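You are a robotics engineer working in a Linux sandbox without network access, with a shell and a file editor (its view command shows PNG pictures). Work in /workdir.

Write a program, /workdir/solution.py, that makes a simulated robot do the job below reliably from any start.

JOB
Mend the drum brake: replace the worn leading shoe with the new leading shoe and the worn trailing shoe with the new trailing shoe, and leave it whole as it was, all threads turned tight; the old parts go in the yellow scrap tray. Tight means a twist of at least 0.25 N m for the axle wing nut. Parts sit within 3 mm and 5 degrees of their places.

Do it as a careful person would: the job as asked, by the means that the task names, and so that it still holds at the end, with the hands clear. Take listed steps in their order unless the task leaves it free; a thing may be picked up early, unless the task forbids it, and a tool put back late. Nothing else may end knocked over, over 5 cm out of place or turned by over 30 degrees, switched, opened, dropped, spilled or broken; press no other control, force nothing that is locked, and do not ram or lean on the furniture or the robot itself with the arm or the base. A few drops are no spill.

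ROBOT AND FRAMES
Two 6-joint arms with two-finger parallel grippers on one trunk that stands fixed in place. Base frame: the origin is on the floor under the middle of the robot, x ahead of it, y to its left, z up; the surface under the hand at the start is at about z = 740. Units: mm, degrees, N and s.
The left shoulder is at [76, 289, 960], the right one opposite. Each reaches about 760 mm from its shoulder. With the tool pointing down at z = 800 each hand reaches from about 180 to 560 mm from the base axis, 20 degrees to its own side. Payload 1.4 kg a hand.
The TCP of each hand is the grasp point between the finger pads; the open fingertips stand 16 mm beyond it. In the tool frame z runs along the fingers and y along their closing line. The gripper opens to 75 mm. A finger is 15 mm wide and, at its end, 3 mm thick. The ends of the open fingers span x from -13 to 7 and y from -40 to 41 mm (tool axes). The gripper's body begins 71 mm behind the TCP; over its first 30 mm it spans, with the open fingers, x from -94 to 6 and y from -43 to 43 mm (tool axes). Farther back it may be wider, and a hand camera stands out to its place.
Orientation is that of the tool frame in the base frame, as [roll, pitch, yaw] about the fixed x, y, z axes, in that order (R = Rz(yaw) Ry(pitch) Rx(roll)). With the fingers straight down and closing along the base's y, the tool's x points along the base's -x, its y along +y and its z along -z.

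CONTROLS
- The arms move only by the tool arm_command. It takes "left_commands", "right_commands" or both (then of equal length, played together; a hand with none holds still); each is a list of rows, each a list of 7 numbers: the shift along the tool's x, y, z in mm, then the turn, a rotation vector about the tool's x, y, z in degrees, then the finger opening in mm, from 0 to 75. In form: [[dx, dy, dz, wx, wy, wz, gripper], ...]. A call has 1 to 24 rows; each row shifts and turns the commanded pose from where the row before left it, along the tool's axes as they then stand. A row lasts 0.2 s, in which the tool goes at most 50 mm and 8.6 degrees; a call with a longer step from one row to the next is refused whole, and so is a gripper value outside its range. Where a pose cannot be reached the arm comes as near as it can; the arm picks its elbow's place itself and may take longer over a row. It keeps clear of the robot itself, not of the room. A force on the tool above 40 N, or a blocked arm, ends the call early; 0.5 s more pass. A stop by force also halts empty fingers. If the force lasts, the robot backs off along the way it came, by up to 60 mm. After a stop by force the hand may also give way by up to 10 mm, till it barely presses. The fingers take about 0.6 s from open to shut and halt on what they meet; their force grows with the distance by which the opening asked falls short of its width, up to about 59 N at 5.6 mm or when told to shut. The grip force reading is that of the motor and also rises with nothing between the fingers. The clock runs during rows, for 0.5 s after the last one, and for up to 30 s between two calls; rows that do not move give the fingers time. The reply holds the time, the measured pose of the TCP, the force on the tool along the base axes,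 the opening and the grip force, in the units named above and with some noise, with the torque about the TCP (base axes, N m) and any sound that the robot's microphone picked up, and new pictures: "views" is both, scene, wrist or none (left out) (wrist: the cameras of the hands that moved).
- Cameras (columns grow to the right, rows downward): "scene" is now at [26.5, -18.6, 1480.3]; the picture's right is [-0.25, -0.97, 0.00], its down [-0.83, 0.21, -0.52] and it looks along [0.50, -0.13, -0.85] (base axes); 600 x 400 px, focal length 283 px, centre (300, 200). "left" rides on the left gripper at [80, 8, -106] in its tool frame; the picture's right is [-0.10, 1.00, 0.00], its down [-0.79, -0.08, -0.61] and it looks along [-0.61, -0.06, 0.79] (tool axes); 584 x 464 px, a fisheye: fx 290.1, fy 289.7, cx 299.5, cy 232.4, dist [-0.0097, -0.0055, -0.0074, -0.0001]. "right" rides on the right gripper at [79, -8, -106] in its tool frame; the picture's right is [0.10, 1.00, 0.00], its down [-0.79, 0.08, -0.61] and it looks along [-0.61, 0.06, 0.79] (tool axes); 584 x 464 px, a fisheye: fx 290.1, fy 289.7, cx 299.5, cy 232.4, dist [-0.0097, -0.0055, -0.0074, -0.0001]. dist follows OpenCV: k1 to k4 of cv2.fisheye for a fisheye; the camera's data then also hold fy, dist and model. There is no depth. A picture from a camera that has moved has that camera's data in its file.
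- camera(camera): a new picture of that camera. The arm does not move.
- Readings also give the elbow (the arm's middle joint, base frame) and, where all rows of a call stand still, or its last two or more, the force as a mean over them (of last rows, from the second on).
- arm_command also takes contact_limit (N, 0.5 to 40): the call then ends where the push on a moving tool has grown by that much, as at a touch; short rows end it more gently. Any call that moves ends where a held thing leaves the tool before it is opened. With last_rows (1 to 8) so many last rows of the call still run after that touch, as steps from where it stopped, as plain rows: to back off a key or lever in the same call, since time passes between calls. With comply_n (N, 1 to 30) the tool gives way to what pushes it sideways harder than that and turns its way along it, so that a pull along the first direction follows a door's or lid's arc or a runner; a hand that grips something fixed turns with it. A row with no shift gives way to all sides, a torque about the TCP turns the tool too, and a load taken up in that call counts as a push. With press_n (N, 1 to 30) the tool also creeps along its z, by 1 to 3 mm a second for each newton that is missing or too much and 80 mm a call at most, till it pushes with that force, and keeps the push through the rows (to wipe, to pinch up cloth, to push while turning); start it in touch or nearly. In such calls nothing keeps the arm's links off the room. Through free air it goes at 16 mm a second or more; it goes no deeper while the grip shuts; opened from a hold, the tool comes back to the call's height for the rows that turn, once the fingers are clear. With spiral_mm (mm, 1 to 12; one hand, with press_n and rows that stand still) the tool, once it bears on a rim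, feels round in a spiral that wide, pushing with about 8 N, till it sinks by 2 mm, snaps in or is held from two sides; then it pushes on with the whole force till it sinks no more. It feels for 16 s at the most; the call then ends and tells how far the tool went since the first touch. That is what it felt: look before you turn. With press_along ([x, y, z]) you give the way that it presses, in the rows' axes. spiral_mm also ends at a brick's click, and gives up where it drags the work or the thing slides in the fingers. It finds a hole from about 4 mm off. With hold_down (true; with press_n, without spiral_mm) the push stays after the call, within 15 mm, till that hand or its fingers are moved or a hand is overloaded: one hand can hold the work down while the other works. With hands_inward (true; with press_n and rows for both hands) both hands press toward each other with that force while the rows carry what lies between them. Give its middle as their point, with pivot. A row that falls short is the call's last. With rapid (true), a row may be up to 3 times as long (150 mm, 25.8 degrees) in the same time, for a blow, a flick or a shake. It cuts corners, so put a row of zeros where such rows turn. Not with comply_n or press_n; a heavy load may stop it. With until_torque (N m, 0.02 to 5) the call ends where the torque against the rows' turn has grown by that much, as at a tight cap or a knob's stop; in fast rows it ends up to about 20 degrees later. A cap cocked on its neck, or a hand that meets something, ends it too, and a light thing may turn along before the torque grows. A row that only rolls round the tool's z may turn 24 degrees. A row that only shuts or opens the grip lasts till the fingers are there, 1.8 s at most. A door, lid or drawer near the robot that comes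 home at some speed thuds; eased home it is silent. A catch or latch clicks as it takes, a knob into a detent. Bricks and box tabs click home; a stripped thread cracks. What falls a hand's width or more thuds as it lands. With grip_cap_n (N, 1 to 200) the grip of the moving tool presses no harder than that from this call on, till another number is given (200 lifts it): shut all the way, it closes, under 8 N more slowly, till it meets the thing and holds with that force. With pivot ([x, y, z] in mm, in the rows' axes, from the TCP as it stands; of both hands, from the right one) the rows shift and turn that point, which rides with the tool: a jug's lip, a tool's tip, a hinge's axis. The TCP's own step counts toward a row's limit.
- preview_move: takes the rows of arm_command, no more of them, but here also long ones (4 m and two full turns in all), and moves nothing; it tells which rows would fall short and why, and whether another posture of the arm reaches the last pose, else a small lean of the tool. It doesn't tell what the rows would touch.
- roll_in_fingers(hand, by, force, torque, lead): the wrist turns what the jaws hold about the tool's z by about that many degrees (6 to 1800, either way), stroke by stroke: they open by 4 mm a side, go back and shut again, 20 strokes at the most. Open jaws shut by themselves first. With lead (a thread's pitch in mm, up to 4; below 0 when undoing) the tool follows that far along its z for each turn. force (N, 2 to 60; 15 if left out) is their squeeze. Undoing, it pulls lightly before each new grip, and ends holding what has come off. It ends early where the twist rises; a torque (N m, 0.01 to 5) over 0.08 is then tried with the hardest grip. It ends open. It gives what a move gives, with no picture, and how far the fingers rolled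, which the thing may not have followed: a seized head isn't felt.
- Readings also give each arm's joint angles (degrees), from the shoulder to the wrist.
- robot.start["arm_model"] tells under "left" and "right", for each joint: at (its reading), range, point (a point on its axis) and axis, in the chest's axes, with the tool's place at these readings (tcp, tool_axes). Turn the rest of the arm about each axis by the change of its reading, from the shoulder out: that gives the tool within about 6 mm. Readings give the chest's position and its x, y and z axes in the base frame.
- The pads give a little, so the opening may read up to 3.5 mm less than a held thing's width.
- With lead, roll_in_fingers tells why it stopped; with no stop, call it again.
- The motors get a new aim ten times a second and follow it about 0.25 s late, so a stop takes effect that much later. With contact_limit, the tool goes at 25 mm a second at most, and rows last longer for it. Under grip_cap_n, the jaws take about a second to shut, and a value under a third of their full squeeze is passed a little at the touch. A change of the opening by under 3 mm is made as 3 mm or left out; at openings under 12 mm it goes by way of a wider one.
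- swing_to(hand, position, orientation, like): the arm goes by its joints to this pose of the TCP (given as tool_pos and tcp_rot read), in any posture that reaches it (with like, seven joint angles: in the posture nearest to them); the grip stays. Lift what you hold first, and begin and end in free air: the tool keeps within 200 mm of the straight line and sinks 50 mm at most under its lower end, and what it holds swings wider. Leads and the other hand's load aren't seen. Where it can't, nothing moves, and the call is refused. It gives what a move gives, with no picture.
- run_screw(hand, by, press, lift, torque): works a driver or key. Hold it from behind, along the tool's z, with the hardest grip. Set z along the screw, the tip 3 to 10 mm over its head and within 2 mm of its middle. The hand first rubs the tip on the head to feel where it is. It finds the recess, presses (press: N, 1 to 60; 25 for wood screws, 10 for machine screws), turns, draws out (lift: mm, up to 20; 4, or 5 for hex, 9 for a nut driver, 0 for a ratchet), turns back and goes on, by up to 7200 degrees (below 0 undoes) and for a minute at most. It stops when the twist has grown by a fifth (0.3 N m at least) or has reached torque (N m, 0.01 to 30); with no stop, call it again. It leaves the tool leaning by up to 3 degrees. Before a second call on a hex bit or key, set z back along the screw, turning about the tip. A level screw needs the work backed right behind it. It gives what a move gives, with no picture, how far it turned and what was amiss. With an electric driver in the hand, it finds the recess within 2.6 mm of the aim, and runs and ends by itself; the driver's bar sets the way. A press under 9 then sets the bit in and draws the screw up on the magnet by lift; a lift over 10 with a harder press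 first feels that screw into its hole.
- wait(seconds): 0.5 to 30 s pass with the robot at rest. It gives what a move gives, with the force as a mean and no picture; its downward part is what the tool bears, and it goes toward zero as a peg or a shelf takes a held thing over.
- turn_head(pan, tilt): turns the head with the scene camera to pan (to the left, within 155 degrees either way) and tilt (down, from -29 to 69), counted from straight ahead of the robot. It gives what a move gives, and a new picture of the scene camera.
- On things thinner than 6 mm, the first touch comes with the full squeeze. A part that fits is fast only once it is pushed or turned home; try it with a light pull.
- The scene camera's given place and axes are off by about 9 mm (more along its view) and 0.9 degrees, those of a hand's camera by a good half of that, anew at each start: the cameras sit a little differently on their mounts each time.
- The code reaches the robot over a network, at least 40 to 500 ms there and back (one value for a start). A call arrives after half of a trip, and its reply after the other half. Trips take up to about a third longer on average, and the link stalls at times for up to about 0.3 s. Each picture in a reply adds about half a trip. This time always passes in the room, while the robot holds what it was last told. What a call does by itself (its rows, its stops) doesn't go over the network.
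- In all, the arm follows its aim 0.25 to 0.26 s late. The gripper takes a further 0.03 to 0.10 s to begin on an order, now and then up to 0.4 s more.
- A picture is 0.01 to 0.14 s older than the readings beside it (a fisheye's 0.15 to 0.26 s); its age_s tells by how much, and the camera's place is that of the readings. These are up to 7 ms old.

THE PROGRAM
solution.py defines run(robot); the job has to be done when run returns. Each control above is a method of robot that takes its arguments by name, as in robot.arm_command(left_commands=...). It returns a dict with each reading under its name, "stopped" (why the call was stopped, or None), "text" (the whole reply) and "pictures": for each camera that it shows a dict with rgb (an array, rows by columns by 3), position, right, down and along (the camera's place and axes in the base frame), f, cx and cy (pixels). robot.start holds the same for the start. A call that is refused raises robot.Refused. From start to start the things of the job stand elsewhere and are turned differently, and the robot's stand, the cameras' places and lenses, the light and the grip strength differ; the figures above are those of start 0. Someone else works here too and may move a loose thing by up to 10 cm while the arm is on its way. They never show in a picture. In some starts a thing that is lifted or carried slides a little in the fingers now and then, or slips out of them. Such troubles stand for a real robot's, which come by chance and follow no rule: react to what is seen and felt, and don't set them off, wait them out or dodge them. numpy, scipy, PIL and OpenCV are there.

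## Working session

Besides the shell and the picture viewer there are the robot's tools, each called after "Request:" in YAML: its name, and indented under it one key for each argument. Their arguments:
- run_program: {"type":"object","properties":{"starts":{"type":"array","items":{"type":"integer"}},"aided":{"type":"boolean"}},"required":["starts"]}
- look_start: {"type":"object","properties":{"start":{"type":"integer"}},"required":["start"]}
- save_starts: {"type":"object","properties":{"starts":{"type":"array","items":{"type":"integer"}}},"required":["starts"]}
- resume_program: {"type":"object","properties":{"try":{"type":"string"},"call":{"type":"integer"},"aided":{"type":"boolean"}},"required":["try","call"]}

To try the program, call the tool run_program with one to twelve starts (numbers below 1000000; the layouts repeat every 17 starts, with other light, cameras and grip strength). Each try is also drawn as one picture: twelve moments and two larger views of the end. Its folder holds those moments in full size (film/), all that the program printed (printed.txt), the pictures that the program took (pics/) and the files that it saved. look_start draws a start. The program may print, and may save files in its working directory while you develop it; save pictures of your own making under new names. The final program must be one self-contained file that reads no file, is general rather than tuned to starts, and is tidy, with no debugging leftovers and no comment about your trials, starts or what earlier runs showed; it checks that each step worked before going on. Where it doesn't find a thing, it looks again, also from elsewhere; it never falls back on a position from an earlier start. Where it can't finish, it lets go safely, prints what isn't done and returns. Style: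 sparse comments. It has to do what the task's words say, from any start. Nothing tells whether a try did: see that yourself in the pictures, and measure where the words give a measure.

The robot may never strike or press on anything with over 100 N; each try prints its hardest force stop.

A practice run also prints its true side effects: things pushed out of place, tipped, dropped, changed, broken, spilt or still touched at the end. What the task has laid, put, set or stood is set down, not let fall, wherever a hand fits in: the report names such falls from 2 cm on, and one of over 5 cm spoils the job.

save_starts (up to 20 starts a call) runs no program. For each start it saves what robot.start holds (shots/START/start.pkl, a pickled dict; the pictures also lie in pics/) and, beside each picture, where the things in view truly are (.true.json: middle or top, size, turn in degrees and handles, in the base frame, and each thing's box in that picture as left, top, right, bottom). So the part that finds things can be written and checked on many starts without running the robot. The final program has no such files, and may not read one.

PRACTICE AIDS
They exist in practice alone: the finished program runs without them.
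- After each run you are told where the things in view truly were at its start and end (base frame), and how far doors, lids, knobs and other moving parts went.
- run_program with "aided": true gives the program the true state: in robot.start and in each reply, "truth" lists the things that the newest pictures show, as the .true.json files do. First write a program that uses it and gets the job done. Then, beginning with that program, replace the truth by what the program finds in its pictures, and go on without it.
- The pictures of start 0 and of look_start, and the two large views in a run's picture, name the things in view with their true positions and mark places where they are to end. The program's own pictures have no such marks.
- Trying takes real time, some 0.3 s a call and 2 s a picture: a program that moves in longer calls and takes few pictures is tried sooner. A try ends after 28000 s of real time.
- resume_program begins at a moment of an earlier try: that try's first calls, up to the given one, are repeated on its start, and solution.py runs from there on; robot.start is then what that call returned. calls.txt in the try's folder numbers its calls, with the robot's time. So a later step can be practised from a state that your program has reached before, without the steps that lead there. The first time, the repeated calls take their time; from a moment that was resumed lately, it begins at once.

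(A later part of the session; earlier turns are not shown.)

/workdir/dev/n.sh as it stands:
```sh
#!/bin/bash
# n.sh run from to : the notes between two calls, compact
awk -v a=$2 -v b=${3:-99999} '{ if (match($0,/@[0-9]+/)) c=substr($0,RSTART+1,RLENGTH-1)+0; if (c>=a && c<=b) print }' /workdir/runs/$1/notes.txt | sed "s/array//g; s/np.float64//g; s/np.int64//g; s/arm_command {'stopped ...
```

```bash
cd /workdir && cat src/p5_task*
```

```text
# ---------------------------------------------------------------- the job

TIGHT = 0.45  # N m


class Job:
    def __init__(self, robot):
        self.robot, self.belief = robot, Belief()
        self.left, self.right = self.hands = [Hand(robot, side, self.belief) for side in ('left', 'right')]
        self.near = self.active = self.left
        self.blocked, self.doubts = None, []

        thing = partial(Thing, self.belief)

        def shoe(side, new):
            name = '%s %s shoe' % ('new' if new else 'worn', 'trailing' if side > 0 else 'leading')
            flat = pose([0, -26 * side, 8.8])
            rests = [flat, pose([0, 0, -1], rot(x=90 * side)), pose([0, 0, 51.8], rot(x=-90 * side)), flat @ pose(R=rot(y=180))]
            holds = []
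            for rim in (pose([*polar(47.9, a * side), 0], rot(z=(a - 90) * side)) for a in (90, 65, 115, 42, 138)):
                for face in (0, 180):
                    holds += pinches(rim @ pose(R=rot(y=face)) @ pose([0, 0, 10]), 7.3, range(-50, 51, 5))
                holds += pinches(rim @ pose(R=rot(x=90)), 17.3, range(0, 360, 10))
            return thing(name, shoe_shape(side, new), 48, SHOE_Z, play=(1.3, 1.5, 2.5, 1.3), weight=0.8,
                         rests=rests, right=1 if new else 4, holds=holds, tan=new, twin=pose(R=rot(z=4 * side) @ rot(y=180)))

        around = range(0, 360, 5)
        self.brake = thing('brake', None, 105)
        self.tray = thing('tray', tray_shape(), 125)
        self.board = thing('board', board_shape(), 210)
        self.nut = thing('nut', nut_shape(), 28, NUT_Z + THREAD, play=(2.5, 4, 9, 180), weight=0.4, slide=4, sure=0.47,
                         twin=pose([0, 0, 13.8], rot(x=180)),
                         rests=[pose(), *[pose([10, 0, 9.6], rot(y=-90) @ rot(z=90 + a)) for a in (0, -16, 16)],
                                pose([10, 0, 15.8], rot(y=-125) @ rot(z=90)), pose([0, 0, 24.3], rot(x=180))],
                         holds=pinches(pose([0, 0, 18], rot(z=90)), 46.5, around) + pinches(pose([0, 0, 7]), 17.7, around, 3)
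                         + pinches(pose([0, 0, 7], rot(x=90)), 13, (-20, 0, 20, 160, 180, 200), 3))
        self.nut.seat = pose([0, 0, NUT_Z])
        self.drum = thing('drum', drum_shape(), 64, DRUM_Z, play=(2, 1.8, 2.5, 180), weight=4.7, period=20,
                          props=[pose([0, 0, 57 * np.sin(np.radians(a))], rot(y=a)) for a in (30, 60)],
                          holds=[hold for a in (0, 60, 120) for hold in pinches(pose([0, 0, 52], rot(z=a)), 53.5, range(-30, 41, 10))])
        self.spring = thing('spring', spring_shape(), 38, SPRING_Z, play=(1.8, 1.8, 4.5, 4), squeeze=30, slide=3.5,
                            rests=[pose([0, 0, 6.6], rot(y=13)), pose([0, 0, 1.7], rot(x=180))], topple=70, twin=pose(R=rot(x=180)),
                            holds=pinches(pose([HOLE[0], 0, -4]), 63.8, around) + pinches(pose(), 45, around, 4)
                            + [hold for a in (-45, 0, 45)
                               for hold in pinches(pose([*polar(21.5, a), 0], rot(z=a + 90)), 3, range(0, 360, 20), 4)])
        self.worn, self.new = ({side: shoe(side, new) for side in (-1, 1)} for new in (False, True))
        self.shoes = [*self.worn.values(), *self.new.values()]
        self.parts = [self.drum, self.spring, self.nut, *self.shoes]
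        for part in (self.nut, self.drum, self.spring, *self.worn.values()):
            part.host = self.brake
        self.dress()

    def steps(self):
        steps = [('find the things', self.survey), ('take off the nut', self.remove_nut),
                 ('take off the drum', self.remove_drum), ('take out the spring', self.remove_spring)]
        for side in (-1, 1):
            steps += [('scrap the ' + self.worn[side].name, partial(self.scrap_shoe, side)),
                      ('fit the ' + self.new[side].name, partial(self.fit_shoe, side))]
        return steps + [('refit the spring', self.fit_spring), ('refit the drum', self.fit_drum),
                        ('put on the nut', self.fit_nut), ('tighten the nut', self.tighten),
                        ('take the hands away', self.clear)]

    def attempt(self, step):
        why = None
        for _ in range(20):
            try:
                if why:
                    self.recover(self.active)
                return step()
            except Mishap as mishap:
                why = mishap
                note('MISHAP', why)
        raise Trouble(why)

    def recover(self, hand):
        """Empty the hand, look for a part that it has lost, and see that nothing in the brake has shifted."""
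        part = hand.held
        hand.snap(1.5)
        on_axle = part not in self.shoes and 6 < hand.width < 11.5
        if part and hand.width > 2 and not on_axle:
            hand.inspect()
            self.park(hand)
        elif part:
            part.put(hand.pose @ hand.in_hand, 30)
            hand.held, hand.load = None, 0.0
            hand.set_grip(hand.width + 12)
            if norm((part.pose - self.brake.pose)[:2, 3]) < 40:
                hand.travel(hand.viewpoint(apply(self.brake.pose, part.home[:3, 3]), 220))
                self.settle(hand, part)
            else:
                self.find(hand, part)
        else:
            hand.set_grip(hand.opening)
        for part in self.parts:
            if part.host and not self.on_brake(self.drum):
                hand.travel(hand.viewpoint(part.middle, 200))
                self.settle(hand, part)

    def let_go(self):
        """Set down whatever is still held, and take the hands away."""
        hand = self.active
        for _ in range(3):
            with suppress(Trouble, Mishap, self.robot.Refused):
                if hand.held:
                    self.park(hand)
        with suppress(Mishap, self.robot.Refused):
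            hand.held, hand.load = None, 0.0
            hand.set_grip(hand.opening)
            self.clear()

    def clear(self):
        for hand in self.hands:
            if hand.pose[2, 3] < 975 or hand.sign * hand.pose[1, 3] < 305:
                hand.withdraw()

    # ------------------------------------------------------------ looking

    def dress(self):
        """Give the brake the looks of what is mounted on it."""
        parts = [self.drum] if self.drum.host else [part for part in (self.spring, *self.shoes) if part.host]
        self.bare = base_shape() if self.drum.host else plate_shape()
        self.brake.shape = Shape(self.bare, *[part.shape.moved(part.seat) for part in parts])

    def axle(self, hand):
        shape = Shape()
        shape.cylinder((0, 0), 4, 50, AXLE_TOP)
        return [(shape, inv(hand.camera) @ self.brake.pose)]

    def on_brake(self, part):
        return norm((part.middle - self.brake.pose[:3, 3])[:2]) < 75 + part.radius / 2

    def litter(self):
        return [part for part in self.parts if part.stray and self.on_brake(part)]

    def check_hold(self, hand):
        hand.snap()
        if hand.held and not hand.inspect(self.axle(hand)):
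            raise Mishap('the %s is not seen in the fingers' % hand.held.name)

    def see(self, hand, thing):
        """Learn from the last picture; tells whether the thing is about where it was expected."""
        litter, mounted = self.litter(), [part for part in self.parts if part.host]
        hiding = litter + [self.nut] * (self.nut in mounted)
        if thing is self.brake or thing in mounted:
            return hand.locate(self.brake, hiding) or hand.locate(self.brake, litter + mounted, self.bare)
        if thing in litter:
            self.see(hand, self.brake)
            return hand.locate(thing, [self.brake])
        return hand.locate(thing, hiding)

    def look(self, hand, thing):
        self.check_hold(hand)
        return self.see(hand, thing)

    def measure(self, hand, part, sigma, turns=(0,)):
        """A part's pose in the brake, from the last picture, or None."""
        M = inv(hand.camera) @ self.brake.pose
        prior, others = M @ part.seat, hand.blockers(*self.litter()) + self.axle(hand)
        fit = best_fit(hand.picture, part.shape, prior, np.diag(np.square(sigma)), others, 8, variants(prior, turns))
        return inv(M) @ fit.pose if fit.support > 0.5 else None

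    def settle(self, hand, part):
        """See how a part has come to rest in the brake, or else where it has gone."""
        part.host, part.seat, part.stray = self.brake, part.home, False
        self.dress()
        if not self.look(hand, self.brake):
            self.find(hand, self.brake)
        turns = range(-90, 90, 6) if part is self.nut else range(-12, 13, 3)
        seat = self.measure(hand, part, [2, 2, 4, 5, 5, max(turns)], turns)
        note('seat', seat)
        if seat is not None:
            sight = (inv(self.brake.pose) @ hand.camera - seat)[:3, 3]
            part.seat = shifted(seat, sight / sight[2] * np.clip((part.home - seat)[2, 3], 0, 3 * (part is not self.nut)))
        if seat is None or part.misfit > (3 if len(part.tried) < 2 else 1):
            part.put(part.pose, 30)
        elif part.seated and part is not self.nut:
            part.seat = pose([*part.seat[:2, 3], part.home[2, 3]], rot(z=yaw_of(seat)))
        self.dress()
        if not part.host:
            self.find(hand, part)

    def grounded(self, hand, part, T):
        """A pose moved along the line of sight onto what lies under it; None where it cannot be."""
        sight, steps = hand.camera[:3, 3] - part.shape.middle(T), np.linspace(-0.12, 0.12, 49)
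        free = np.array([self.gap(part, apply(T, part.shape.points) + d * sight) > -0.7 for d in steps])
        return shifted(T, min(steps[1:][free[1:] & ~free[:-1]], key=abs, default=0) * sight) if free.any() else None

    def seek(self, hand, thing, areas, guesses=()):
        """Take a picture; the poses at which it may show a thing."""
        look = partial(search, hand.snap(), hand.camera, thing, areas, others=hand.blockers(), guesses=guesses)
        if thing not in self.parts:
            return look(yaw_of(thing.pose) + (np.arange(-54, 60, 12) if thing is self.brake else np.arange(-80, 90, 20)), thing.rests)
        likes = [shoe for shoe in self.shoes if thing in self.shoes and shoe is not thing and (shoe.host or shoe.origin is not None)]
        if thing.origin is None:
            found = [T for T in look(range(10, 360, 20), thing.rests[:1], likes=likes) if tilt_of(T) < 30]
        else:
            found = map(thing.least_turned, look(range(10, 360, 20), [*thing.rests, *thing.props], loose=True, likes=likes))
        return [T for T in map(partial(self.grounded, hand, thing), found) if T is not None]

    def confirm(self, hand, thing, T):
        """Check a find, that of a part from close by, and learn from it."""
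        if thing not in self.parts:
            thing.put(pose([*T[:2, 3], TABLE], rot(z=yaw_of(T))), 10)
            hand.belief.loosen(hand.index[6:9], [3, 3, 3])
            return self.see(hand, thing)
        middle = thing.shape.middle(T)
        views = [hand.viewpoint(middle, 150 + 1.5 * thing.radius + more) for more in (0, 30, 60, 90)]
        for view in [view for view in views if self.fits(hand, thing, raised(view, -12))][:1]:
            hand.travel(view)
            hand.go(view, step=15)
            for T in self.seek(hand, thing, [(np.r_[middle[:2], thing.shape.bottom(T)], 15)], [T])[:1]:
                thing.put(T, 10, 1.5 if thing.shape.bottom(T) < TABLE + 11 else 6, 4, 4)
                hand.belief.loosen(hand.index[6:9], [3, 3, 5])
                thing.stray = True
                return self.see(hand, thing)
        return False

    def find(self, hand, thing, around=None):
        """Search for a thing from one viewpoint after another."""
        thing = thing.host or thing
        last = thing.pose if around is None else around
        centre, axle = np.r_[thing.shape.middle(last)[:2], TABLE], self.brake.pose[:3, 3]
        fallen = around is None and thing in self.parts
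        points = [centre + [*shift, 0] for shift in ((-80, 0), (0, 100), (0, -100), (80, 0), (-80, 150), (-80, -150))]
        for point in [centre] + [axle] * int(fallen and norm(centre - axle) < 200) + points:
            view = hand.viewpoint(point + [0, 0, 50 * (thing is self.brake or point is axle)], 290)
            if hand.slack(view) < 0 or norm((point - hand.base)[:2]) < 230 or point[1] < min(centre[1], self.right.base[1]):
                continue
            hand.travel(view)
            levels = (45, 100) if fallen and norm(point - axle) < 140 else ()
            found = self.seek(hand, thing, [(point, 150)] + [(axle + [0, 0, z], 50) for z in levels])
            if any(self.confirm(hand, thing, T) for T in found[:2]):
                return
        thing.put(last, 30)
        if not (thing in self.worn.values() and self.in_tray(thing)):
            raise Trouble('the %s was not found' % thing.name)
        self.doubts.append('the %s was left over the tray but is not seen in it' % thing.name)

    def survey(self):
        self.clear()
        missing = [(self.brake, range(-75, 76, 15)), (self.tray, range(-90, 90, 10)), (self.board, range(-40, 50, 10))]
        for pan, tilt in ((0, 60), (20, 55), (-20, 55)):
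            pic = Picture(self.robot.turn_head(pan=pan, tilt=tilt)['pictures']['scene'])
            for thing, turns in missing:
                for T in search(pic, pic.place, thing, [(np.array([480, 0, TABLE]), 480)], turns, thing.rests)[:1]:
                    thing.put(pose([*T[:2, 3], TABLE], rot(z=yaw_of(T))), 10, turn=2)
            missing = [(thing, turns) for thing, turns in missing if thing.origin is None]
            if not missing:
                break
        else:
            raise Trouble('the %s was not found' % missing[0][0].name)
        self.near = min(self.hands, key=lambda hand: norm(self.brake.pose[:3, 3] - hand.base))
        for hand, thing in ((self.right, self.tray), (self.left, self.board)):
            pictures = [self.use(hand).picture]
            for target in (self.brake, thing):
                hand.travel(hand.viewpoint(apply(target.pose, [0, 0, 40]) - [60 * (target is self.board), 0, 0], 300))
                pictures.append(hand.snap())
                hand.calibrate(pictures)
                if not hand.locate(target) and target is not self.board:
                    self.find(hand, target)
        for side, shoe in self.new.items():
            self.find(self.left, shoe, shifted(self.board.pose, [-90, -30 - 26 * side, 0]))
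            shoe.spot = shoe.pose @ pose([0, 10 * side, 0]) @ inv(shoe.rests[0])
        for part in (self.drum, self.spring, self.nut):
            self.allot(self.near, part)

    def tray_spot(self, side):
        flip = 180 * (abs(self.azimuth(self.right, self.tray)) > 110)
        return self.tray.pose @ pose([0, 0, 4], rot(z=flip)) @ pose([0, 40 * side, 0])

    def room(self, hand, part, places):
        """How much space is left for a part, and for the hand at it, at these places on the table."""
< truncated lines 273-429 >
...e.bottom(place))
        for grasp, width in part.holds:
            T, opening = place @ grasp, min(width + 13, 75)
            up = max(0, floor - 2 - apply(T, hand_points(opening))[:, 2].min())
            if up < 7 and abs(T[2, 1]) < 0.6:
                grips.append(((inv(place) @ raised(T, up), opening), width))
        return sorted(grips, key=lambda grip: (place @ grip[0][0])[2, 2])

    def spots(self, hand, part):
        self.allot(hand, part)
        return [part.spot, *islice(self.free_spots(hand, part), 0, 60, 8)]

    def plan(self, hand, part, grips, margin=0):
        """Grips and places that leave the part lying right, or else so that a second move can, or else in any rest."""
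        spots, others = self.spots(hand, part), []
        yield from self.ways_down(hand, part, grips, spots, part.topple - margin)
        for rest in part.rests[part.right:]:
            onward = [grip for grip, _ in self.grips_on(part, rest, 0)
                      if next(self.ways_down(hand, part, [grip], spots, part.topple - 4), None)]
            stops, roomy = [], sorted(grips, key=lambda grip: -min(body_height(rest @ grip[0]), 14))
            for spot, grip in product(spots[1:] + spots[:1], roomy):
                for place in self.placings(hand, part, grip, spot, rest):
                    stops.append((grip, place))
                    if any(self.fits(hand, part, raised(place @ grasp, -1), opening + 4) for grasp, opening in onward):
                        yield grip, place
            others += random.sample(stops, len(stops))
        yield from others

    def park(self, hand):
        """Lay the held part aside, at worst just as it hangs in the fingers."""
        part, grip, hanging = hand.held, (inv(hand.in_hand), hand.opening), tool([0, 0, 0], 0, 10) @ hand.in_hand
        hanging = shifted(hanging, [*-part.shape.middle(hanging)[:2], max(17, -part.shape.bottom(hanging))])
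        try:
            for place in chain((place for _, place in self.plan(hand, part, [grip])),
                               *[self.placings(hand, part, grip, spot, hanging) for spot in self.spots(hand, part)]):
                note('place', round(tilt_of(place)), part.shape.middle(place), round(180 - tilt_of(place @ grip[0])), round(heading(place @ grip[0])))
                hand.travel(place @ grip[0])
                return self.lay(hand, place)
            raise Blocked('the %s cannot be laid down' % part.name)
        except Blocked:
            self.blocked, part.spot = part.spot[:3, 3], None
            raise

    def rearrange(self, hand, part):
        """Take a stray part however it can be reached, so that it is laid down anew."""
        grips = self.grips_on(part, part.pose, TABLE)
        for margin in (6, 3, 0, -1.5):
            good = [grip for grip, _ in grips if self.promising(hand, part, *grip, margin)]
            for chosen, _ in self.plan(hand, part, good, 4) if good else ():
                note('stray', len(good), margin, round(tilt_of(part.pose)), round(180 - tilt_of(part.pose @ chosen[0])), round(heading(part.pose @ chosen[0])), chosen[1], 'to', round(tilt_of(_)))
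                self.take(hand, part, *chosen, next(width for grip, width in grips if grip is chosen), 28)
                raise Mishap('the %s did not lie right' % part.name)
        self.find(hand, part)
        raise Mishap('the %s cannot be picked up' % part.name)

    def put_aside(self, hand, part):
        if hand.held:
            self.park(hand)
        if part.stray and self.room(hand, part, part.middle[None, :2]) < -15:
            self.rearrange(hand, part)

    def insert(self, hand, grasp, home, point, entry, sink, push):
        """Feel the held part into its home; at a point of it, it meets its mate some way above that."""
        def aim(height, offset=(0, 0)):
            return self.brake.pose @ shifted(home, [*offset, height]) @ inv(hand.in_hand)

        def depth():
            T = inv(self.brake.pose @ home) @ hand.pose @ hand.in_hand
            note('height', apply(T, point) - point, tilt_of(T))
            return entry + point[2] - apply(T, point)[2] if tilt_of(T) < 12 else 0

        down = (0, 0, -push)
        self.check_grasp(hand, grasp)
        self.approach(hand, self.brake, lambda: aim(0), entry + 14)
        for _ in range(3):
            self.check_grasp(hand, grasp)
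            hand.go(aim(entry + 4), within=1, step=3)
            self.look(hand, self.brake)
            hand.go(aim(entry + 2.5), within=0.8, step=3)
            hand.go(aim(entry - 1.5), step=0.7)
            hand.go(aim(entry - 1.5), push=down)
            touch = depth()
            for k in np.arange(105).reshape(5, -1):
                if depth() > sink:
                    break
                hand.go(*[aim(entry - 1.5, offset) for offset in polar(1.5 + k / 16, 52 * k)], push=down)
            if depth() > sink:
                hand.go(aim(0), step=2.5)
                hand.load = 0.0
                hand.go(aim(0), push=down)
                self.look(hand, self.brake)
            if depth() > sink:
                return
            # Pictures err most along the line of sight, and the height of the touch tells by how much.
            sight = (inv(self.brake.pose) @ hand.camera - raised(home, entry))[:3, 3]
            home = shifted(home, sight / sight[2] * np.clip(-touch, -3, 3) * (touch < sink))
            hand.load = hand.held.weight
            hand.go(raised(hand.pose, 10), step=3)
            self.look(hand, self.brake)
        raise Mishap('the %s does not go in' % hand.held.name)

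    def leave(self, hand, opening):
        """Let go of the held part in the brake, and see that it is seated."""
        part = hand.held
        self.release(hand, opening)
        self.settle(hand, part)
        if not part.seated:
            raise Mishap('the %s is not seated' % part.name)

    # ------------------------------------------------------------ the nut

    def nut_grasp(self, yaw, lean):
        return pinch([0, 0, 5], yaw, lean, 4.6)

    def read_nut(self, hand):
        """Measure the turn and the height of the nut on its axle."""
        if not self.look(hand, self.brake):
            raise Mishap('the brake has moved')
        T = self.measure(hand, self.nut, [0.4, 0.4, 2, 1, 1, 90], range(-90, 90, 6))
        if T is None:
            raise Mishap('the nut is not seen')
        self.nut.seat = pose([0, 0, T[2, 3]], rot(z=yaw_of(T)))

    def face_nut(self, hand):
        """Bring the open fingers down round the nut; returns the lean that the strokes need."""
        centre = self.brake.pose @ pose([0, 0, NUT_Z + THREAD], rot(z=self.azimuth(hand, self.brake)))
        grasp = self.choose(hand, partial(self.nut_grasp, 0), *[centre @ pose(R=rot(z=a)) for a in (-50, 50)])
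        hand.opening = 70
        self.approach(hand, self.brake, lambda: pose(self.nut.pose[:3, 3], centre[:3, :3]) @ grasp, 25)
        self.read_nut(hand)
        return 180 - tilt_of(grasp)

    def arc(self, hand, lean, end):
        """Poses of the hand round the nut, from its present heading to another."""
        yaws = np.linspace(heading(hand.pose), end, 2 + int(abs(heading(hand.pose) - end) / 14))[1:]
        return [hand.eased(pose(self.nut.pose[:3, 3]) @ self.nut_grasp(yaw, lean), 3) for yaw in yaws]

    def grip_nut(self, hand, lean, least):
        """Take the nut by its hub or by the tips of its wings, at the first heading from the least on."""
        wing = yaw_of(self.nut.pose)
        start = least + (wing - least) % 90
        by_hub = abs(wrap(start - wing, 180)) < 45
        hand.go(*self.arc(hand, lean, start), step=4, turn=16, within=2.2, rapid=True)
        if abs(hand.set_grip(0, 200) - (17.7 if by_hub else 46.5)) > 3:
            raise Mishap('the grip on the nut is wrong')
        return by_hub

    def turn_nut(self, hand, lean, end, **options):
        before = heading(hand.pose)
        stopped = hand.follow(self.arc(hand, lean, end), **options)
        turn = heading(hand.pose) - before
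        self.nut.seat = self.nut.seat @ pose([0, 0, turn * PITCH / 360], rot(z=turn))
        note('turn', round(before), round(turn), hand.width, hand.twist, stopped, self.nut.seat[2, 3])
        return stopped

    def unscrew(self, hand):
        lean, middle = self.face_nut(hand), bearing(self.brake.pose[:3, 3] - hand.base)
        for count in range(45):
            by_hub = self.grip_nut(hand, lean, middle - 55)
            self.turn_nut(hand, lean, middle + 46)
            if by_hub and self.nut.seat[2, 3] > NUT_Z + THREAD - 0.7:
                low = hand.pose
                hand.go(hand.eased(raised(low, 12), 2), step=2)
                rise = (hand.pose - low)[2, 3]
                note('pull', rise)
                if rise > 4:
                    self.nut.seat, hand.opening = raised(self.nut.seat, rise), 45
                    return self.lift(hand, self.nut, 12)
                hand.go(low, step=3)
            hand.set_grip(70)
            if count < 2 or count % 3 == 1:
                self.read_nut(hand)
        raise Trouble('the nut does not come off')

    def remove_nut(self):
        hand = self.use(self.near)
        if self.nut.host:
            self.unscrew(hand)
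        self.put_aside(hand, self.nut)

    def fit_nut(self):
        hand, nut = self.use(self.near), self.nut
        if nut.seated:
            return
        yaw = 180 * (abs(self.azimuth(hand, nut)) > 90)
        nut.home = pose([0, 0, NUT_Z + THREAD], rot(z=self.azimuth(hand, self.brake) + 30 - yaw))
        grasp = self.choose(hand, partial(self.nut_grasp, yaw), self.brake.pose @ raised(nut.home, 25))
        self.pick(hand, nut, grasp, 45, 17.7, 20)
        self.insert(hand, grasp, nut.home @ pose([*polar(0.8, yaw), 0]), [0, 0, 0], 9.9, 4.1, 2.5)
        self.leave(hand, 70)

    def wring(self, hand, lean, limit, twist):
        """Turn on in small steps; tells whether the twist was reached with the grip intact."""
        width = hand.width
        for _ in range(20):
            if heading(hand.pose) < limit:
                break
            self.turn_nut(hand, lean, heading(hand.pose) - 6, turn=2)
            if hand.width < width - 2:
                break
            if hand.twist > twist:
                return True
        return False

    def tighten(self):
        """Under load the hub slips until the edges of the fingers meet the wings, so no stroke is short."""
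        hand, idle = self.use(self.near), [0.1]
        lean, middle = self.face_nut(hand), bearing(self.brake.pose[:3, 3] - hand.base)
        for count in range(45):
            self.grip_nut(hand, lean, middle - 20)
            met = self.turn_nut(hand, lean, min(middle - 46, heading(hand.pose) - 50), turn=5, until_torque=0.2)
            idle.append(hand.twist)
            tight = met and self.wring(hand, lean, middle - 68, np.median(idle) + TIGHT)
            hand.set_grip(70)
            if met or count % 3 == 2 or self.nut.seat[2, 3] < NUT_Z + 1.2:
                self.read_nut(hand)
            if tight and self.nut.seat[2, 3] < NUT_Z + 2:
                return
            if tight:
                raise Trouble('the nut is stuck above its seat')
        raise Trouble('the nut does not come tight')

    # ------------------------------------------------------------ the drum

    def pick_drum(self, hand):
        yaw = self.azimuth(hand, self.brake)
        grasp = self.choose(hand, lambda lean: pinch([0, 0, 43], yaw, lean, 4.6), self.brake.pose @ raised(self.drum.home, 85))
        self.pick(hand, self.drum, grasp, 75, 53.5, 85 if self.drum.host else 20)
        return grasp

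    def remove_drum(self):
        hand = self.use(self.near)
        if self.drum.host:
            self.pick_drum(hand)
        self.put_aside(hand, self.drum)

    def fit_drum(self):
        if not self.drum.seated:
            self.remove_drum()
            self.fit_spring()
            hand = self.use(self.near)
            self.insert(hand, self.pick_drum(hand), self.drum.home, [0, 0, 11], 68, 4, 3)
            self.leave(hand, 75)

    # ------------------------------------------------------------ the spring

    def remove_spring(self):
        hand = self.use(self.near)
        if self.spring.host:
            grasp = self.choose(hand, lambda lean: pinch([0, 0, -4.2], 0, lean, 1), raised(self.spring.pose, 25))
            self.pick(hand, self.spring, grasp, 56, 45, 22)
        self.put_aside(hand, self.spring)

    def fit_spring(self):
        for side in self.new:
            self.fit_shoe(side)
        hand, spring = self.use(self.near), self.spring
        if spring.seated:
            return
        if spring.host:
            self.remove_spring()
        grasp = self.choose(hand, lambda lean: pinch([HOLE[0], 0, -2.8], 0, lean, 4), self.brake.pose @ raised(spring.home, 25))
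        self.pick(hand, spring, grasp, 75, 63.8, 20)
        self.insert(hand, grasp, shifted(spring.home, [-1.6, 0, 0]), [HOLE[0], 0, 0], 9.4, 2.4, 1.5)
        self.leave(hand, 69)

    # ------------------------------------------------------------ the shoes

    def pick_shoe(self, hand, shoe, side):
        yaw = 0.7 * self.azimuth(hand, self.brake)
        grasp = self.choose(hand, lambda lean: pinch([*polar(47.9, yaw + 90 * side), 1.5], yaw, lean, 5.5),
                            self.brake.pose @ raised(shoe.home, 28))
        self.pick(hand, shoe, grasp, 21, 7.3, 28)
        return grasp

    def in_tray(self, shoe):
        return not shoe.host and (abs(apply(inv(self.tray.pose), shoe.middle)[:2]) < (55, 75)).all()

    def scrap_shoe(self, side):
        hand, shoe = self.use(self.right), self.worn[side]

        def place():
            return self.tray_spot(side) @ shoe.rests[0]

        shoe.spot = self.tray_spot(side)
        if not self.in_tray(shoe):
            self.check_grasp(hand, self.pick_shoe(hand, shoe, side))
            self.approach(hand, self.tray, lambda: place() @ inv(hand.in_hand), 70)
            self.lay(hand, place())
        if not self.in_tray(shoe):
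            raise Mishap('the %s is not in the tray' % shoe.name)

    def fit_shoe(self, side):
        shoe, eye = self.new[side], np.r_[EYE * [1, side], 0]
        if not shoe.seated:
            self.remove_spring()
            hand = self.use(self.left)
            self.insert(hand, self.pick_shoe(hand, shoe, side), turned(shoe.home, rot(z=-2 * side), eye), eye, 19, 3.5, 2.5)
            hand.go(self.brake.pose @ turned(shoe.home, rot(z=1.5 * side), eye) @ inv(hand.in_hand), turn=0.6)
            self.leave(hand, 21)


def run(robot):
    job = Job(robot)
    steps = job.steps()
    for i, (_, step) in enumerate(steps):
        try:
            job.attempt(step)
        except Exception as why:
            job.let_go()
            print('Stopped: %s. Not done: %s.' % (why, '; '.join(name for name, _ in steps[i:])))
            return
    print('; '.join(['Both shoes are changed, and the nut is tight', *job.doubts]) + '.')
```

```bash
cd /workdir && sed -n 270,432p src/p5_task.py
```

```text
    def room(self, hand, part, places):
        """How much space is left for a part, and for the hand at it, at these places on the table."""
        reach = norm(places - hand.base[:2])
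        way = (places - hand.base[:2]) / reach[:, None]
        gaps = [reach - 230, 490 - reach, places[:, 0] - 30 * way[:, 0] - DECK[0, 0], places[:, 0] - 138 * way[:, 0] - DECK[1, 0]]
        if self.blocked is not None:
            gaps.append(norm(places - self.blocked[:2]) - 40)
        for thing, half in ((self.brake, (75, 80)), (self.tray, (80, 100)), (self.board, (150, 150))):
            local = apply(inv(thing.pose), np.c_[places, np.full(len(places), TABLE)])[:, :2]
            gaps.append(norm(np.maximum(abs(local) - half, 0)) - part.radius - 10)
        for other in self.parts:
            if other is not part and (other.spot is not None or not other.host):
                at = other.spot[:2, 3] if other.host else other.middle[:2]
                for back in (0, 60, 120) if other is self.drum else (0,):
                    gaps.append(norm(places - way * back - at) - other.radius - part.radius - 10)
        return np.min(gaps, 0)

    def free_spots(self, hand, part):
        """Empty places on the table that face away from the shoulder, the best first."""
        grid = np.array(list(product(np.arange(205 + part.radius, 460, 10), hand.sign * np.arange(-130, 301, 10))))
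        room, turn = self.room(hand, part, grid), -self.azimuth(hand, self.brake) * (part is self.drum)
        order = np.argsort(norm(grid - self.brake.pose[:2, 3]) / 100 - np.minimum(room, 25) + 15 * (hand.sign * grid[:, 1] < -60))
        return (pose([*grid[i], TABLE], rot(z=turn + bearing(grid[i] - hand.base[:2]))) for i in order if room[i] > 0)

    def allot(self, hand, part):
        """Give a part a new spot if it has none, or if something has come to lie there."""
        if part.spot is None or part not in self.shoes and self.room(hand, part, part.spot[None, :2, 3]) < -10:
            part.spot = next(self.free_spots(hand, part), None)
        if part.spot is None:
            raise Trouble('there is no room for the ' + part.name)

    # ------------------------------------------------------------ handling

    def use(self, hand):
        if hand is not self.active:
            self.clear()
        self.active = hand
        return hand

    def azimuth(self, hand, thing):
        """The yaw, in a thing's own frame, at which the hand faces it."""
        return wrap(bearing(thing.pose[:3, 3] - hand.base) - yaw_of(thing.pose))

    def choose(self, hand, grasp, *places):
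        """The least leaning form of a grasp with which the hand reaches all these poses of a part."""
        for lean in range(20, 46, 2):
            if min(hand.slack(T @ grasp(lean)) for T in places) > 7:
                return grasp(lean)
        raise Trouble('a place is out of reach')

    def gap(self, part, P):
        """How near some points come to the table and to the things other than a part."""
        things = [self.brake, self.tray, self.board] + [other for other in self.parts if not other.host and other.origin is not None]
        return min(P[:, 2].min() - TABLE, *(thing.shape.distance(apply(inv(thing.pose), P)) for thing in things if thing is not part))

    def fits(self, hand, part, T, opening=None, margin=0):
        """Whether the open hand can take a pose at a part, at most brushing what lies under the fingers."""
        P = apply(raised(T, 3 + margin), hand_points(opening or hand.grip))
        return P[:, 2].min() > TABLE + margin and arm_slack(hand.base, T) > -9 and hand.slack(T) > 3 and self.gap(part, P) > margin

    def promising(self, hand, part, grasp, opening, margin):
        """Whether a grasp fits, and is not like one that has failed; the first gets a second chance."""
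        T = part.pose @ grasp
        untried = all(norm(between(T, old) * [1, 1, 1, 0.4, 0.4, 0.4]) > 8 for old in part.tried[1:])
        return untried and self.fits(hand, part, T, opening, margin)

    def approach(self, hand, thing, goal, height):
        """Come down to some height over a goal that moves with a thing, watching that thing."""
        def descend(up):
            hand.go(*[hand.eased(T) for T in stages(hand.pose, raised(goal(), up), 20, 7.5)], within=2)

        if hand.slack(goal()) < 0:
            raise Trouble('the %s is out of reach' % thing.name)
        hand.travel(raised(goal(), height))
        if not hand.held and hand.grip != hand.opening:
            hand.set_grip(hand.opening)
        if tilt_of(goal()) < 146 and thing in self.parts:
            descend(75)
        for count in range(4):
            if not self.look(hand, thing):
                self.find(hand, thing)
                raise Mishap('the %s was not where it had been' % thing.name)
            if count and norm(between(hand.pose, raised(goal(), height))[:3]) < 5:
                return
            descend(height)

    def pick(self, hand, part, grasp, opening, width, lift):
        if not part.host and not self.promising(hand, part, grasp, opening, 3 * part.stray):
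            self.rearrange(hand, part)
        self.take(hand, part, grasp, opening, width, lift)

    def take(self, hand, part, grasp, opening, width, lift):
        hand.opening = opening
        part.tried.append(part.pose @ grasp)
        self.approach(hand, part, lambda: part.pose @ grasp, 22)
        goal = part.pose @ grasp
        hand.go(shifted(goal, 9 * unit([0, 0, 1] - goal[2, 1] * goal[:3, 1])), within=1, step=4)
        hand.go(goal, step=1.5)
        if abs(hand.set_grip(0, part.squeeze) - width) > 2.5:
            hand.set_grip(opening)
            self.find(hand, part)
            raise Mishap('the grip on the %s is wrong' % part.name)
        self.lift(hand, part, lift)

    def check_grasp(self, hand, grasp):
        part, tip = hand.held, pose([0, 0, 12])
        slide = between(grasp @ tip, inv(hand.in_hand) @ tip)
        note('slide', slide)
        if norm(slide[:3]) > part.slide or norm(slide[3:]) > 12:
            raise Mishap('the %s has slid in the fingers' % part.name)

    def lift(self, hand, part, height):
        hand.held, hand.in_hand, hand.load = part, inv(hand.pose) @ part.pose, part.weight
        part.put(part.pose, 10)
        part.stray = False
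        self.dress()
        hand.go(raised(hand.pose, height), step=2 + height / 30)
        self.check_hold(hand)
        part.tried.clear()

    def release(self, hand, opening, backward=False):
        hand.held, hand.load = None, 0.0
        hand.go(hand.pose)
        hand.set_grip(opening)
        hand.go(hand.eased(hand.pose @ pose([0, 0, -45]) if backward else raised(hand.pose, 25)), step=4)

    def lay(self, hand, place):
        """Set the held part down, and see how it lies."""
        part = hand.held
        tilt = min(tilt_of(place @ inv(rest)) for rest in part.rests)
        hand.go(*[hand.eased(T, 2) for T in stages(hand.pose, raised(place @ inv(hand.in_hand), 20), 20, 7.5)], within=3)
        hand.snap()
        hand.inspect()
        hand.go(raised(place @ inv(hand.in_hand), -4), step=2, leeway=26)
        part.put(place, 4, 1, 2, 4)
        self.release(hand, hand.opening, tilt > 12 or abs(hand.pose[2, 1]) > 0.25)
        if tilt > 12 or not self.look(hand, part):
            self.find(hand, part)

    def placings(self, hand, part, grip, spot, T):
        """The turns about a spot at which a grip, a grasp with its opening, can hold a part in some attitude."""
        grasp, opening = grip
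        if apply(spot @ T @ grasp, hand_points(opening))[:, 2].min() > spot[2, 3] - 3:
            for turn in sorted(range(-180, 180, 15), key=lambda a: abs(wrap(a, 180 if part is self.nut else 360))):
                place = spot @ pose(R=rot(z=turn)) @ T
                if self.fits(hand, part, place @ grasp, opening):
                    yield place

    def ways_down(self, hand, part, grips, spots, most):
        """Grips and places from which the part falls into a right rest, the most level first."""
        for spot, tilt, rest, grip in product(spots, range(0, most + 1, 4), part.rests[:part.right], grips):
            T = pose(R=rot(*tilt * unit(np.cross((rest @ grip[0])[:3, 2], [0, 0, -1])))) @ rest
            if tilt:
                T = shifted(T, [*-part.shape.middle(T)[:2], 22 * (tilt > 45) - part.shape.bottom(T)])
            yield from ((grip, place) for place in self.placings(hand, part, grip, spot, T))

    def grips_on(self, part, place, floor):
        """The pinches on a part that lies at a place, as deep as the surface under it lets them go."""
        grips, floor = [], max(floor, part.shape.bottom(place))
        for grasp, width in part.holds:
            T, opening = place @ grasp, min(width + 13, 75)
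            up = max(0, floor - 2 - apply(T, hand_points(opening))[:, 2].min())
```

```bash
cd /workdir && cat dev/one.py; cat dev/resume.txt; cat dev/build.sh; W=180 dev/n.sh 044_start326 455 530 | head -60; cat runs/044_start326/printed.txt | tail -5; sed -n 478,492p runs/044_start326/calls.txt | cut -c1-220
```

```text
def run(robot):
    job, first = begin(robot)
    play(job, first, first + 1)
    tr('')
/workdir/runs/040_start326/mi05_335.pkl
#!/bin/bash
# build.sh [experiment file]
cd /workdir; cat src/p[0-9]*.py > solution.py
if [ -n "$1" ]; then cat dev/debug.py "$1" >> solution.py; else sed -i '/^ *note(/d' solution.py; fi
python3 -c "import ast;ast.parse(open('/workdir/solution.py').read())"
 stray 111 6 179 41 -147 20.3 to 90 @455
 27 l see new leading shoe sup 0.84 d [-0.5 0.1 -0.5 -0. -0.1 0.3] at [505.3 136.8 17.9] [-156.9 -87.5 -1.1] @461
 28 l see new leading shoe sup 0.84 d [0.5 0.2 0.7 0.2 -0.3 0.2] at [505.4 136.9 17.8] [-156.9 -87.4 -1. ] @464
 29 l held new leading shoe sup 0.89 d [-2.2 1.3 -0.4 0.9 -0.5 3.9] at [505.3 134. 43.3] [-159.2 -81.5 0.3] @474
 MISHAP the new leading shoe did not lie right @474
 30 l held new leading shoe sup 0.86 d [0.1 0.1 0. 0. -1.1 0.3] at [505.5 134. 43.2] [-159.8 -81.4 1.8] @476
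 place 90 [323.5 140.2 765.4] 76 -59 @476
 31 l held new leading shoe sup 0.76 d [1. 0.3 -1.9 -3.5 5.7 -1.3] at [321. 141.7 18.2] [-25.6 118.9 -112.2] @481
 !! call 485 arm_command {'the left forearm leant on something, up to 6 N': ''}
 !! call 486 wait {'the left forearm leant on something, up to 4 N': ''}
 32 l see new leading shoe sup 0.68 d [4.6 -1.2 0.7 0.4 -1.7 -4.6] at [321.8 139. -1. ] [-33.7 110. -112.8] @487
 33 l see brake sup 0.87 d [0.4 0.8 -0.3 0.4 -0.2 -0.3] at [501. -78. -0.2] [0.2 -0.1 -1.1] @491
 34 l meas worn trailing shoe sup 0.90 d [0.4 -0.3 -0.7 0.3 -0.5 0.4] @491
 seat [0.4 -0.3 44.3 0.3 -0.5 0.4] @491
 stray 65 6 90 31 30 30.3 to 16 @492
 35 l see new leading shoe sup 0.69 d [2.5 -1.8 0. -0.1 -0.8 -0.5] at [321.2 138.9 -0.8] [-34.8 109.7 -112.4] @496
 36 l see new leading shoe sup 0.71 d [2.5 0.4 0.6 0. 0.4 -0.3] at [321.2 138.9 -0.7] [-34.9 109.7 -112.7] @499
 37 l held new leading shoe sup 0.70 d [-2.4 -2. 0.2 -1.3 0.8 4.3] at [322.5 139.6 27.7] [-30.3 111.5 -109.5] @507
 MISHAP the new leading shoe did not lie right @507
 38 l held new leading shoe sup 0.73 d [-0.1 -0.1 0.2 0.1 0.3 0.2] at [322.7 139.4 27.9] [-29.8 111.6 -109.6] @509
 place 20 [323. 140. 759.9] 71 19 @509
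 39 l held new leading shoe sup 0.85 d [0.2 -0.2 0.9 1.2 -0. -0. ] at [316.4 115. 32.5] [10.8 -25.3 161.7] @514
 fits [(0.91, 0.89, [318, 146, 745.], 1), (0.35, 0.35, [309, 11, 759.], 83), (0.26, 0.18, [486, 4, 776.], 86)] @522
 fits [(0.88, 0.83, [318, 146, 746.], 1), (0.28, 0.22, [335, 173, 772.], 89), (0.24, 0.22, [358, 148, 746.], 176)] @526
 40 l see new leading shoe sup 0.87 d [-1.3 0.4 -3. 0. -0.1 -0. ] at [309.5 121.4 9. ] [-0.2 0.8 162.4] @526
 41 l see brake sup 0.87 d [1.7 1.3 1.3 -0.2 0. 0.1] at [500.9 -77.9 -0.2] [0.2 -0.1 -1. ] @529
 42 l meas worn trailing shoe sup 0.89 d [0.3 -0.3 -0.5 -0.1 -0.4 0.4] @529
 seat [0.3 -0.3 44.5 -0.1 -0.4 0.4] @529
 stray 77 6 0 0 -18 20.3 to 0 @530
478 1070.8 s arm_command
479 1073.4 s arm_command
480 1074.5 s wait
481 1074.5 s camera
482 1078.6 s arm_command
483 1080.0 s arm_command
484 1081.0 s arm_command
485 1084.6 s arm_command
486 1085.7 s wait
487 1085.8 s camera
488 1091.9 s arm_command
489 1093.3 s arm_command
490 1094.3 s wait
491 1094.4 s camera
492 1098.8 s arm_command
```

```bash
cd /workdir && cat src/p0_geom.py; grep -n "DECK" src/*.py | cut -c1-160
```

```text
"""Change the shoes of a drum brake with two soft arms, guided by models fitted in the hand cameras."""
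import random
from contextlib import suppress
from functools import cached_property, lru_cache, partial
from itertools import chain, islice, product

import cv2
import numpy as np
from scipy.spatial import ConvexHull
from scipy.spatial.transform import Rotation

TABLE = 740.0
DOWN = np.diag([-1.0, 1.0, -1.0])


class Trouble(Exception):
    """The job cannot go on."""


class Mishap(Exception):
    """A step went wrong and may be tried again."""


class Blocked(Mishap):
    """Something is in the way."""


# ---------------------------------------------------------------- geometry

def rot(x=0.0, y=0.0, z=0.0):
    return Rotation.from_rotvec([x, y, z], degrees=True).as_matrix()


def rotvec(R):
    return Rotation.from_matrix(R).as_rotvec(degrees=True)


def pose(p=(0, 0, 0), R=None):
    T = np.eye(4)
    T[:3, 3] = p
    if R is not None:
        T[:3, :3] = R
    return T


def inv(T):
    return pose(-T[:3, :3].T @ T[:3, 3], T[:3, :3].T)


def apply(T, P):
    return np.asarray(P, float) @ T[:3, :3].T + T[:3, 3]


def shifted(T, d):
    return pose(T[:3, 3] + d, T[:3, :3])


def raised(T, dz):
    return shifted(T, [0, 0, dz])


def nudged(T, x):
    """T moved by a shift and a rotation vector, both in its own axes."""
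    return T @ pose(x[:3], rot(*x[3:]))


def between(A, B):
    D = inv(A) @ B
    return np.r_[D[:3, 3], rotvec(D[:3, :3])]


def blend(A, B, t):
    return pose(A[:3, 3] + t * (B[:3, 3] - A[:3, 3]), A[:3, :3] @ rot(*t * rotvec(A[:3, :3].T @ B[:3, :3])))


def stages(A, B, step, turn):
    way = between(A, B)
    n = int(max(1, np.ceil(norm(way[:3]) / step), np.ceil(norm(way[3:]) / turn)))
    return [blend(A, B, i / n) for i in range(1, n + 1)]


def turned(T, R, point):
    return pose(point + R @ (T[:3, 3] - point), R @ T[:3, :3])


def norm(v):
    return np.linalg.norm(v, axis=-1)


def unit(v):
    return v / (norm(v) + 1e-9)


def wrap(a, period=360):
    return (a + period / 2) % period - period / 2


def polar(r, a):
    a = np.radians(a)
    return np.stack([r * np.cos(a), r * np.sin(a)], -1)


def bearing(v):
    return np.degrees(np.arctan2(v[1], v[0]))


def yaw_of(T):
    return np.degrees(np.arctan2(T[1, 0] - T[0, 1], T[0, 0] + T[1, 1]))


def tilt_of(T):
    return np.degrees(np.arccos(np.clip(T[2, 2], -1, 1)))


def tool(p, yaw, lean=0.0):
    """Fingers down, then leant away from the camera, which looks along the yaw."""
    return pose(p, rot(z=yaw) @ rot(y=-lean) @ DOWN)


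def pinch(point, yaw, lean, back):
    """The tool with the low corner of its fingertips level with a point, and some way behind it."""
    return tool(np.subtract(point, [*polar(back, yaw), 0]), yaw, lean) @ pose([-6.1, 0, -16])


def pinches(frame, width, leans, depth=7):
    """Grasps from either side round the y axis of a frame, each with its width."""
    return [(frame @ tool([0, 0, 0], yaw, lean) @ pose([0.7, 0, depth - 16]), width) for lean in leans for yaw in (0, 180)]


def heading(T):
    return wrap(bearing(T[:3, 1]) - 90)


# ---------------------------------------------------------------- arm kinematics

SHOULDER, UPPER, FORE, LINK = 20.0, 264.0, 252.3, 74.1
WRIST, LENS = np.array([44.0, 0.0, 166.3]), np.array([80.0, 0.0, -106.0])
GUARDED = np.array([[0, 0, 0], LENS, [-44, 0, -100], -WRIST])
DECK = np.array([[226, 850], [194, 875], [245, 905], [225, 905]])  # x or z that each must pass to clear the robot
STIFFNESS = np.array([75.0, 75, 75, 14, 14, 14])  # N m per radian
DRAG = np.array([0.2, 0.42, 0.27, 0.3, 0.3, 0.22])  # degrees by which friction holds each joint back


def arm_pose(base, q):
    """q: bearing, bends of the shoulder, elbow and wrist, swing and roll."""
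    slopes = np.cumsum(q[1:4])
    out, up = np.array([UPPER, FORE, LINK]) @ polar(1, slopes)[:, ::-1]
    R = rot(z=q[0]) @ rot(y=slopes[2]) @ rot(x=q[4]) @ rot(z=-q[5])
    return pose(base + [*polar(SHOULDER + out, q[0]), up] + R @ WRIST, R)


def arm_angles(base, T):
    w = T[:3, 3] - T[:3, :3] @ WRIST - base
    az = bearing(w)
    R = rot(z=-az) @ T[:3, :3]
    link = bearing([R[2, 2], R[0, 2]]) % 360
    swing = -np.degrees(np.arcsin(np.clip(R[1, 2], -1, 1)))
    roll = -bearing((rot(x=-swing) @ rot(y=-link) @ R)[:, 0])
    v = np.array([w[2], norm(w[:2]) - SHOULDER]) - polar(LINK, link)
    span = norm(v)
    bend = [np.degrees(np.arccos(np.clip((a * a + span * span - b * b) / (2 * a * span), -1, 1)))
            for a, b in ((UPPER, FORE), (FORE, UPPER))]
    return np.array([az, bearing(v) - bend[0], sum(bend), link - bearing(v) - bend[1], swing, roll]), span


def arm_slack(base, T):
    """How far a pose is from the arm's limits, in millimetres or degrees."""
    q, span = arm_angles(base, T)
    return min(UPPER + FORE - span, span - 150, 88 - abs(q[3] - 13.8), 80 - abs(q[4]), 118 - abs(q[5]),
               *(apply(T, GUARDED)[:, ::2] - DECK).max(1))


def arm_yield(base, q, force, point):
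    """By how many degrees the joints must aim ahead to exert a force at a point of the tool."""
    at = apply(arm_pose(base, q), point)
    work = np.array([(apply(arm_pose(base, q + 0.01 * e), point) - at) @ force for e in np.eye(6)])
    return np.degrees(work / 1000 / np.radians(0.01) / STIFFNESS)


src/p0_geom.py:139:DECK = np.array([[226, 850], [194, 875], [245, 905], [225, 905]])  # x or z that each must pass to clear the robot
src/p0_geom.py:170:               *(apply(T, GUARDED)[:, ::2] - DECK).max(1))
src/p5_task.py:275:        gaps = [reach - 230, 490 - reach, places[:, 0] - 30 * way[:, 0] - DECK[0, 0], places[:, 0] - 138 * way[:, 0] - DECK[1, 0]]
```

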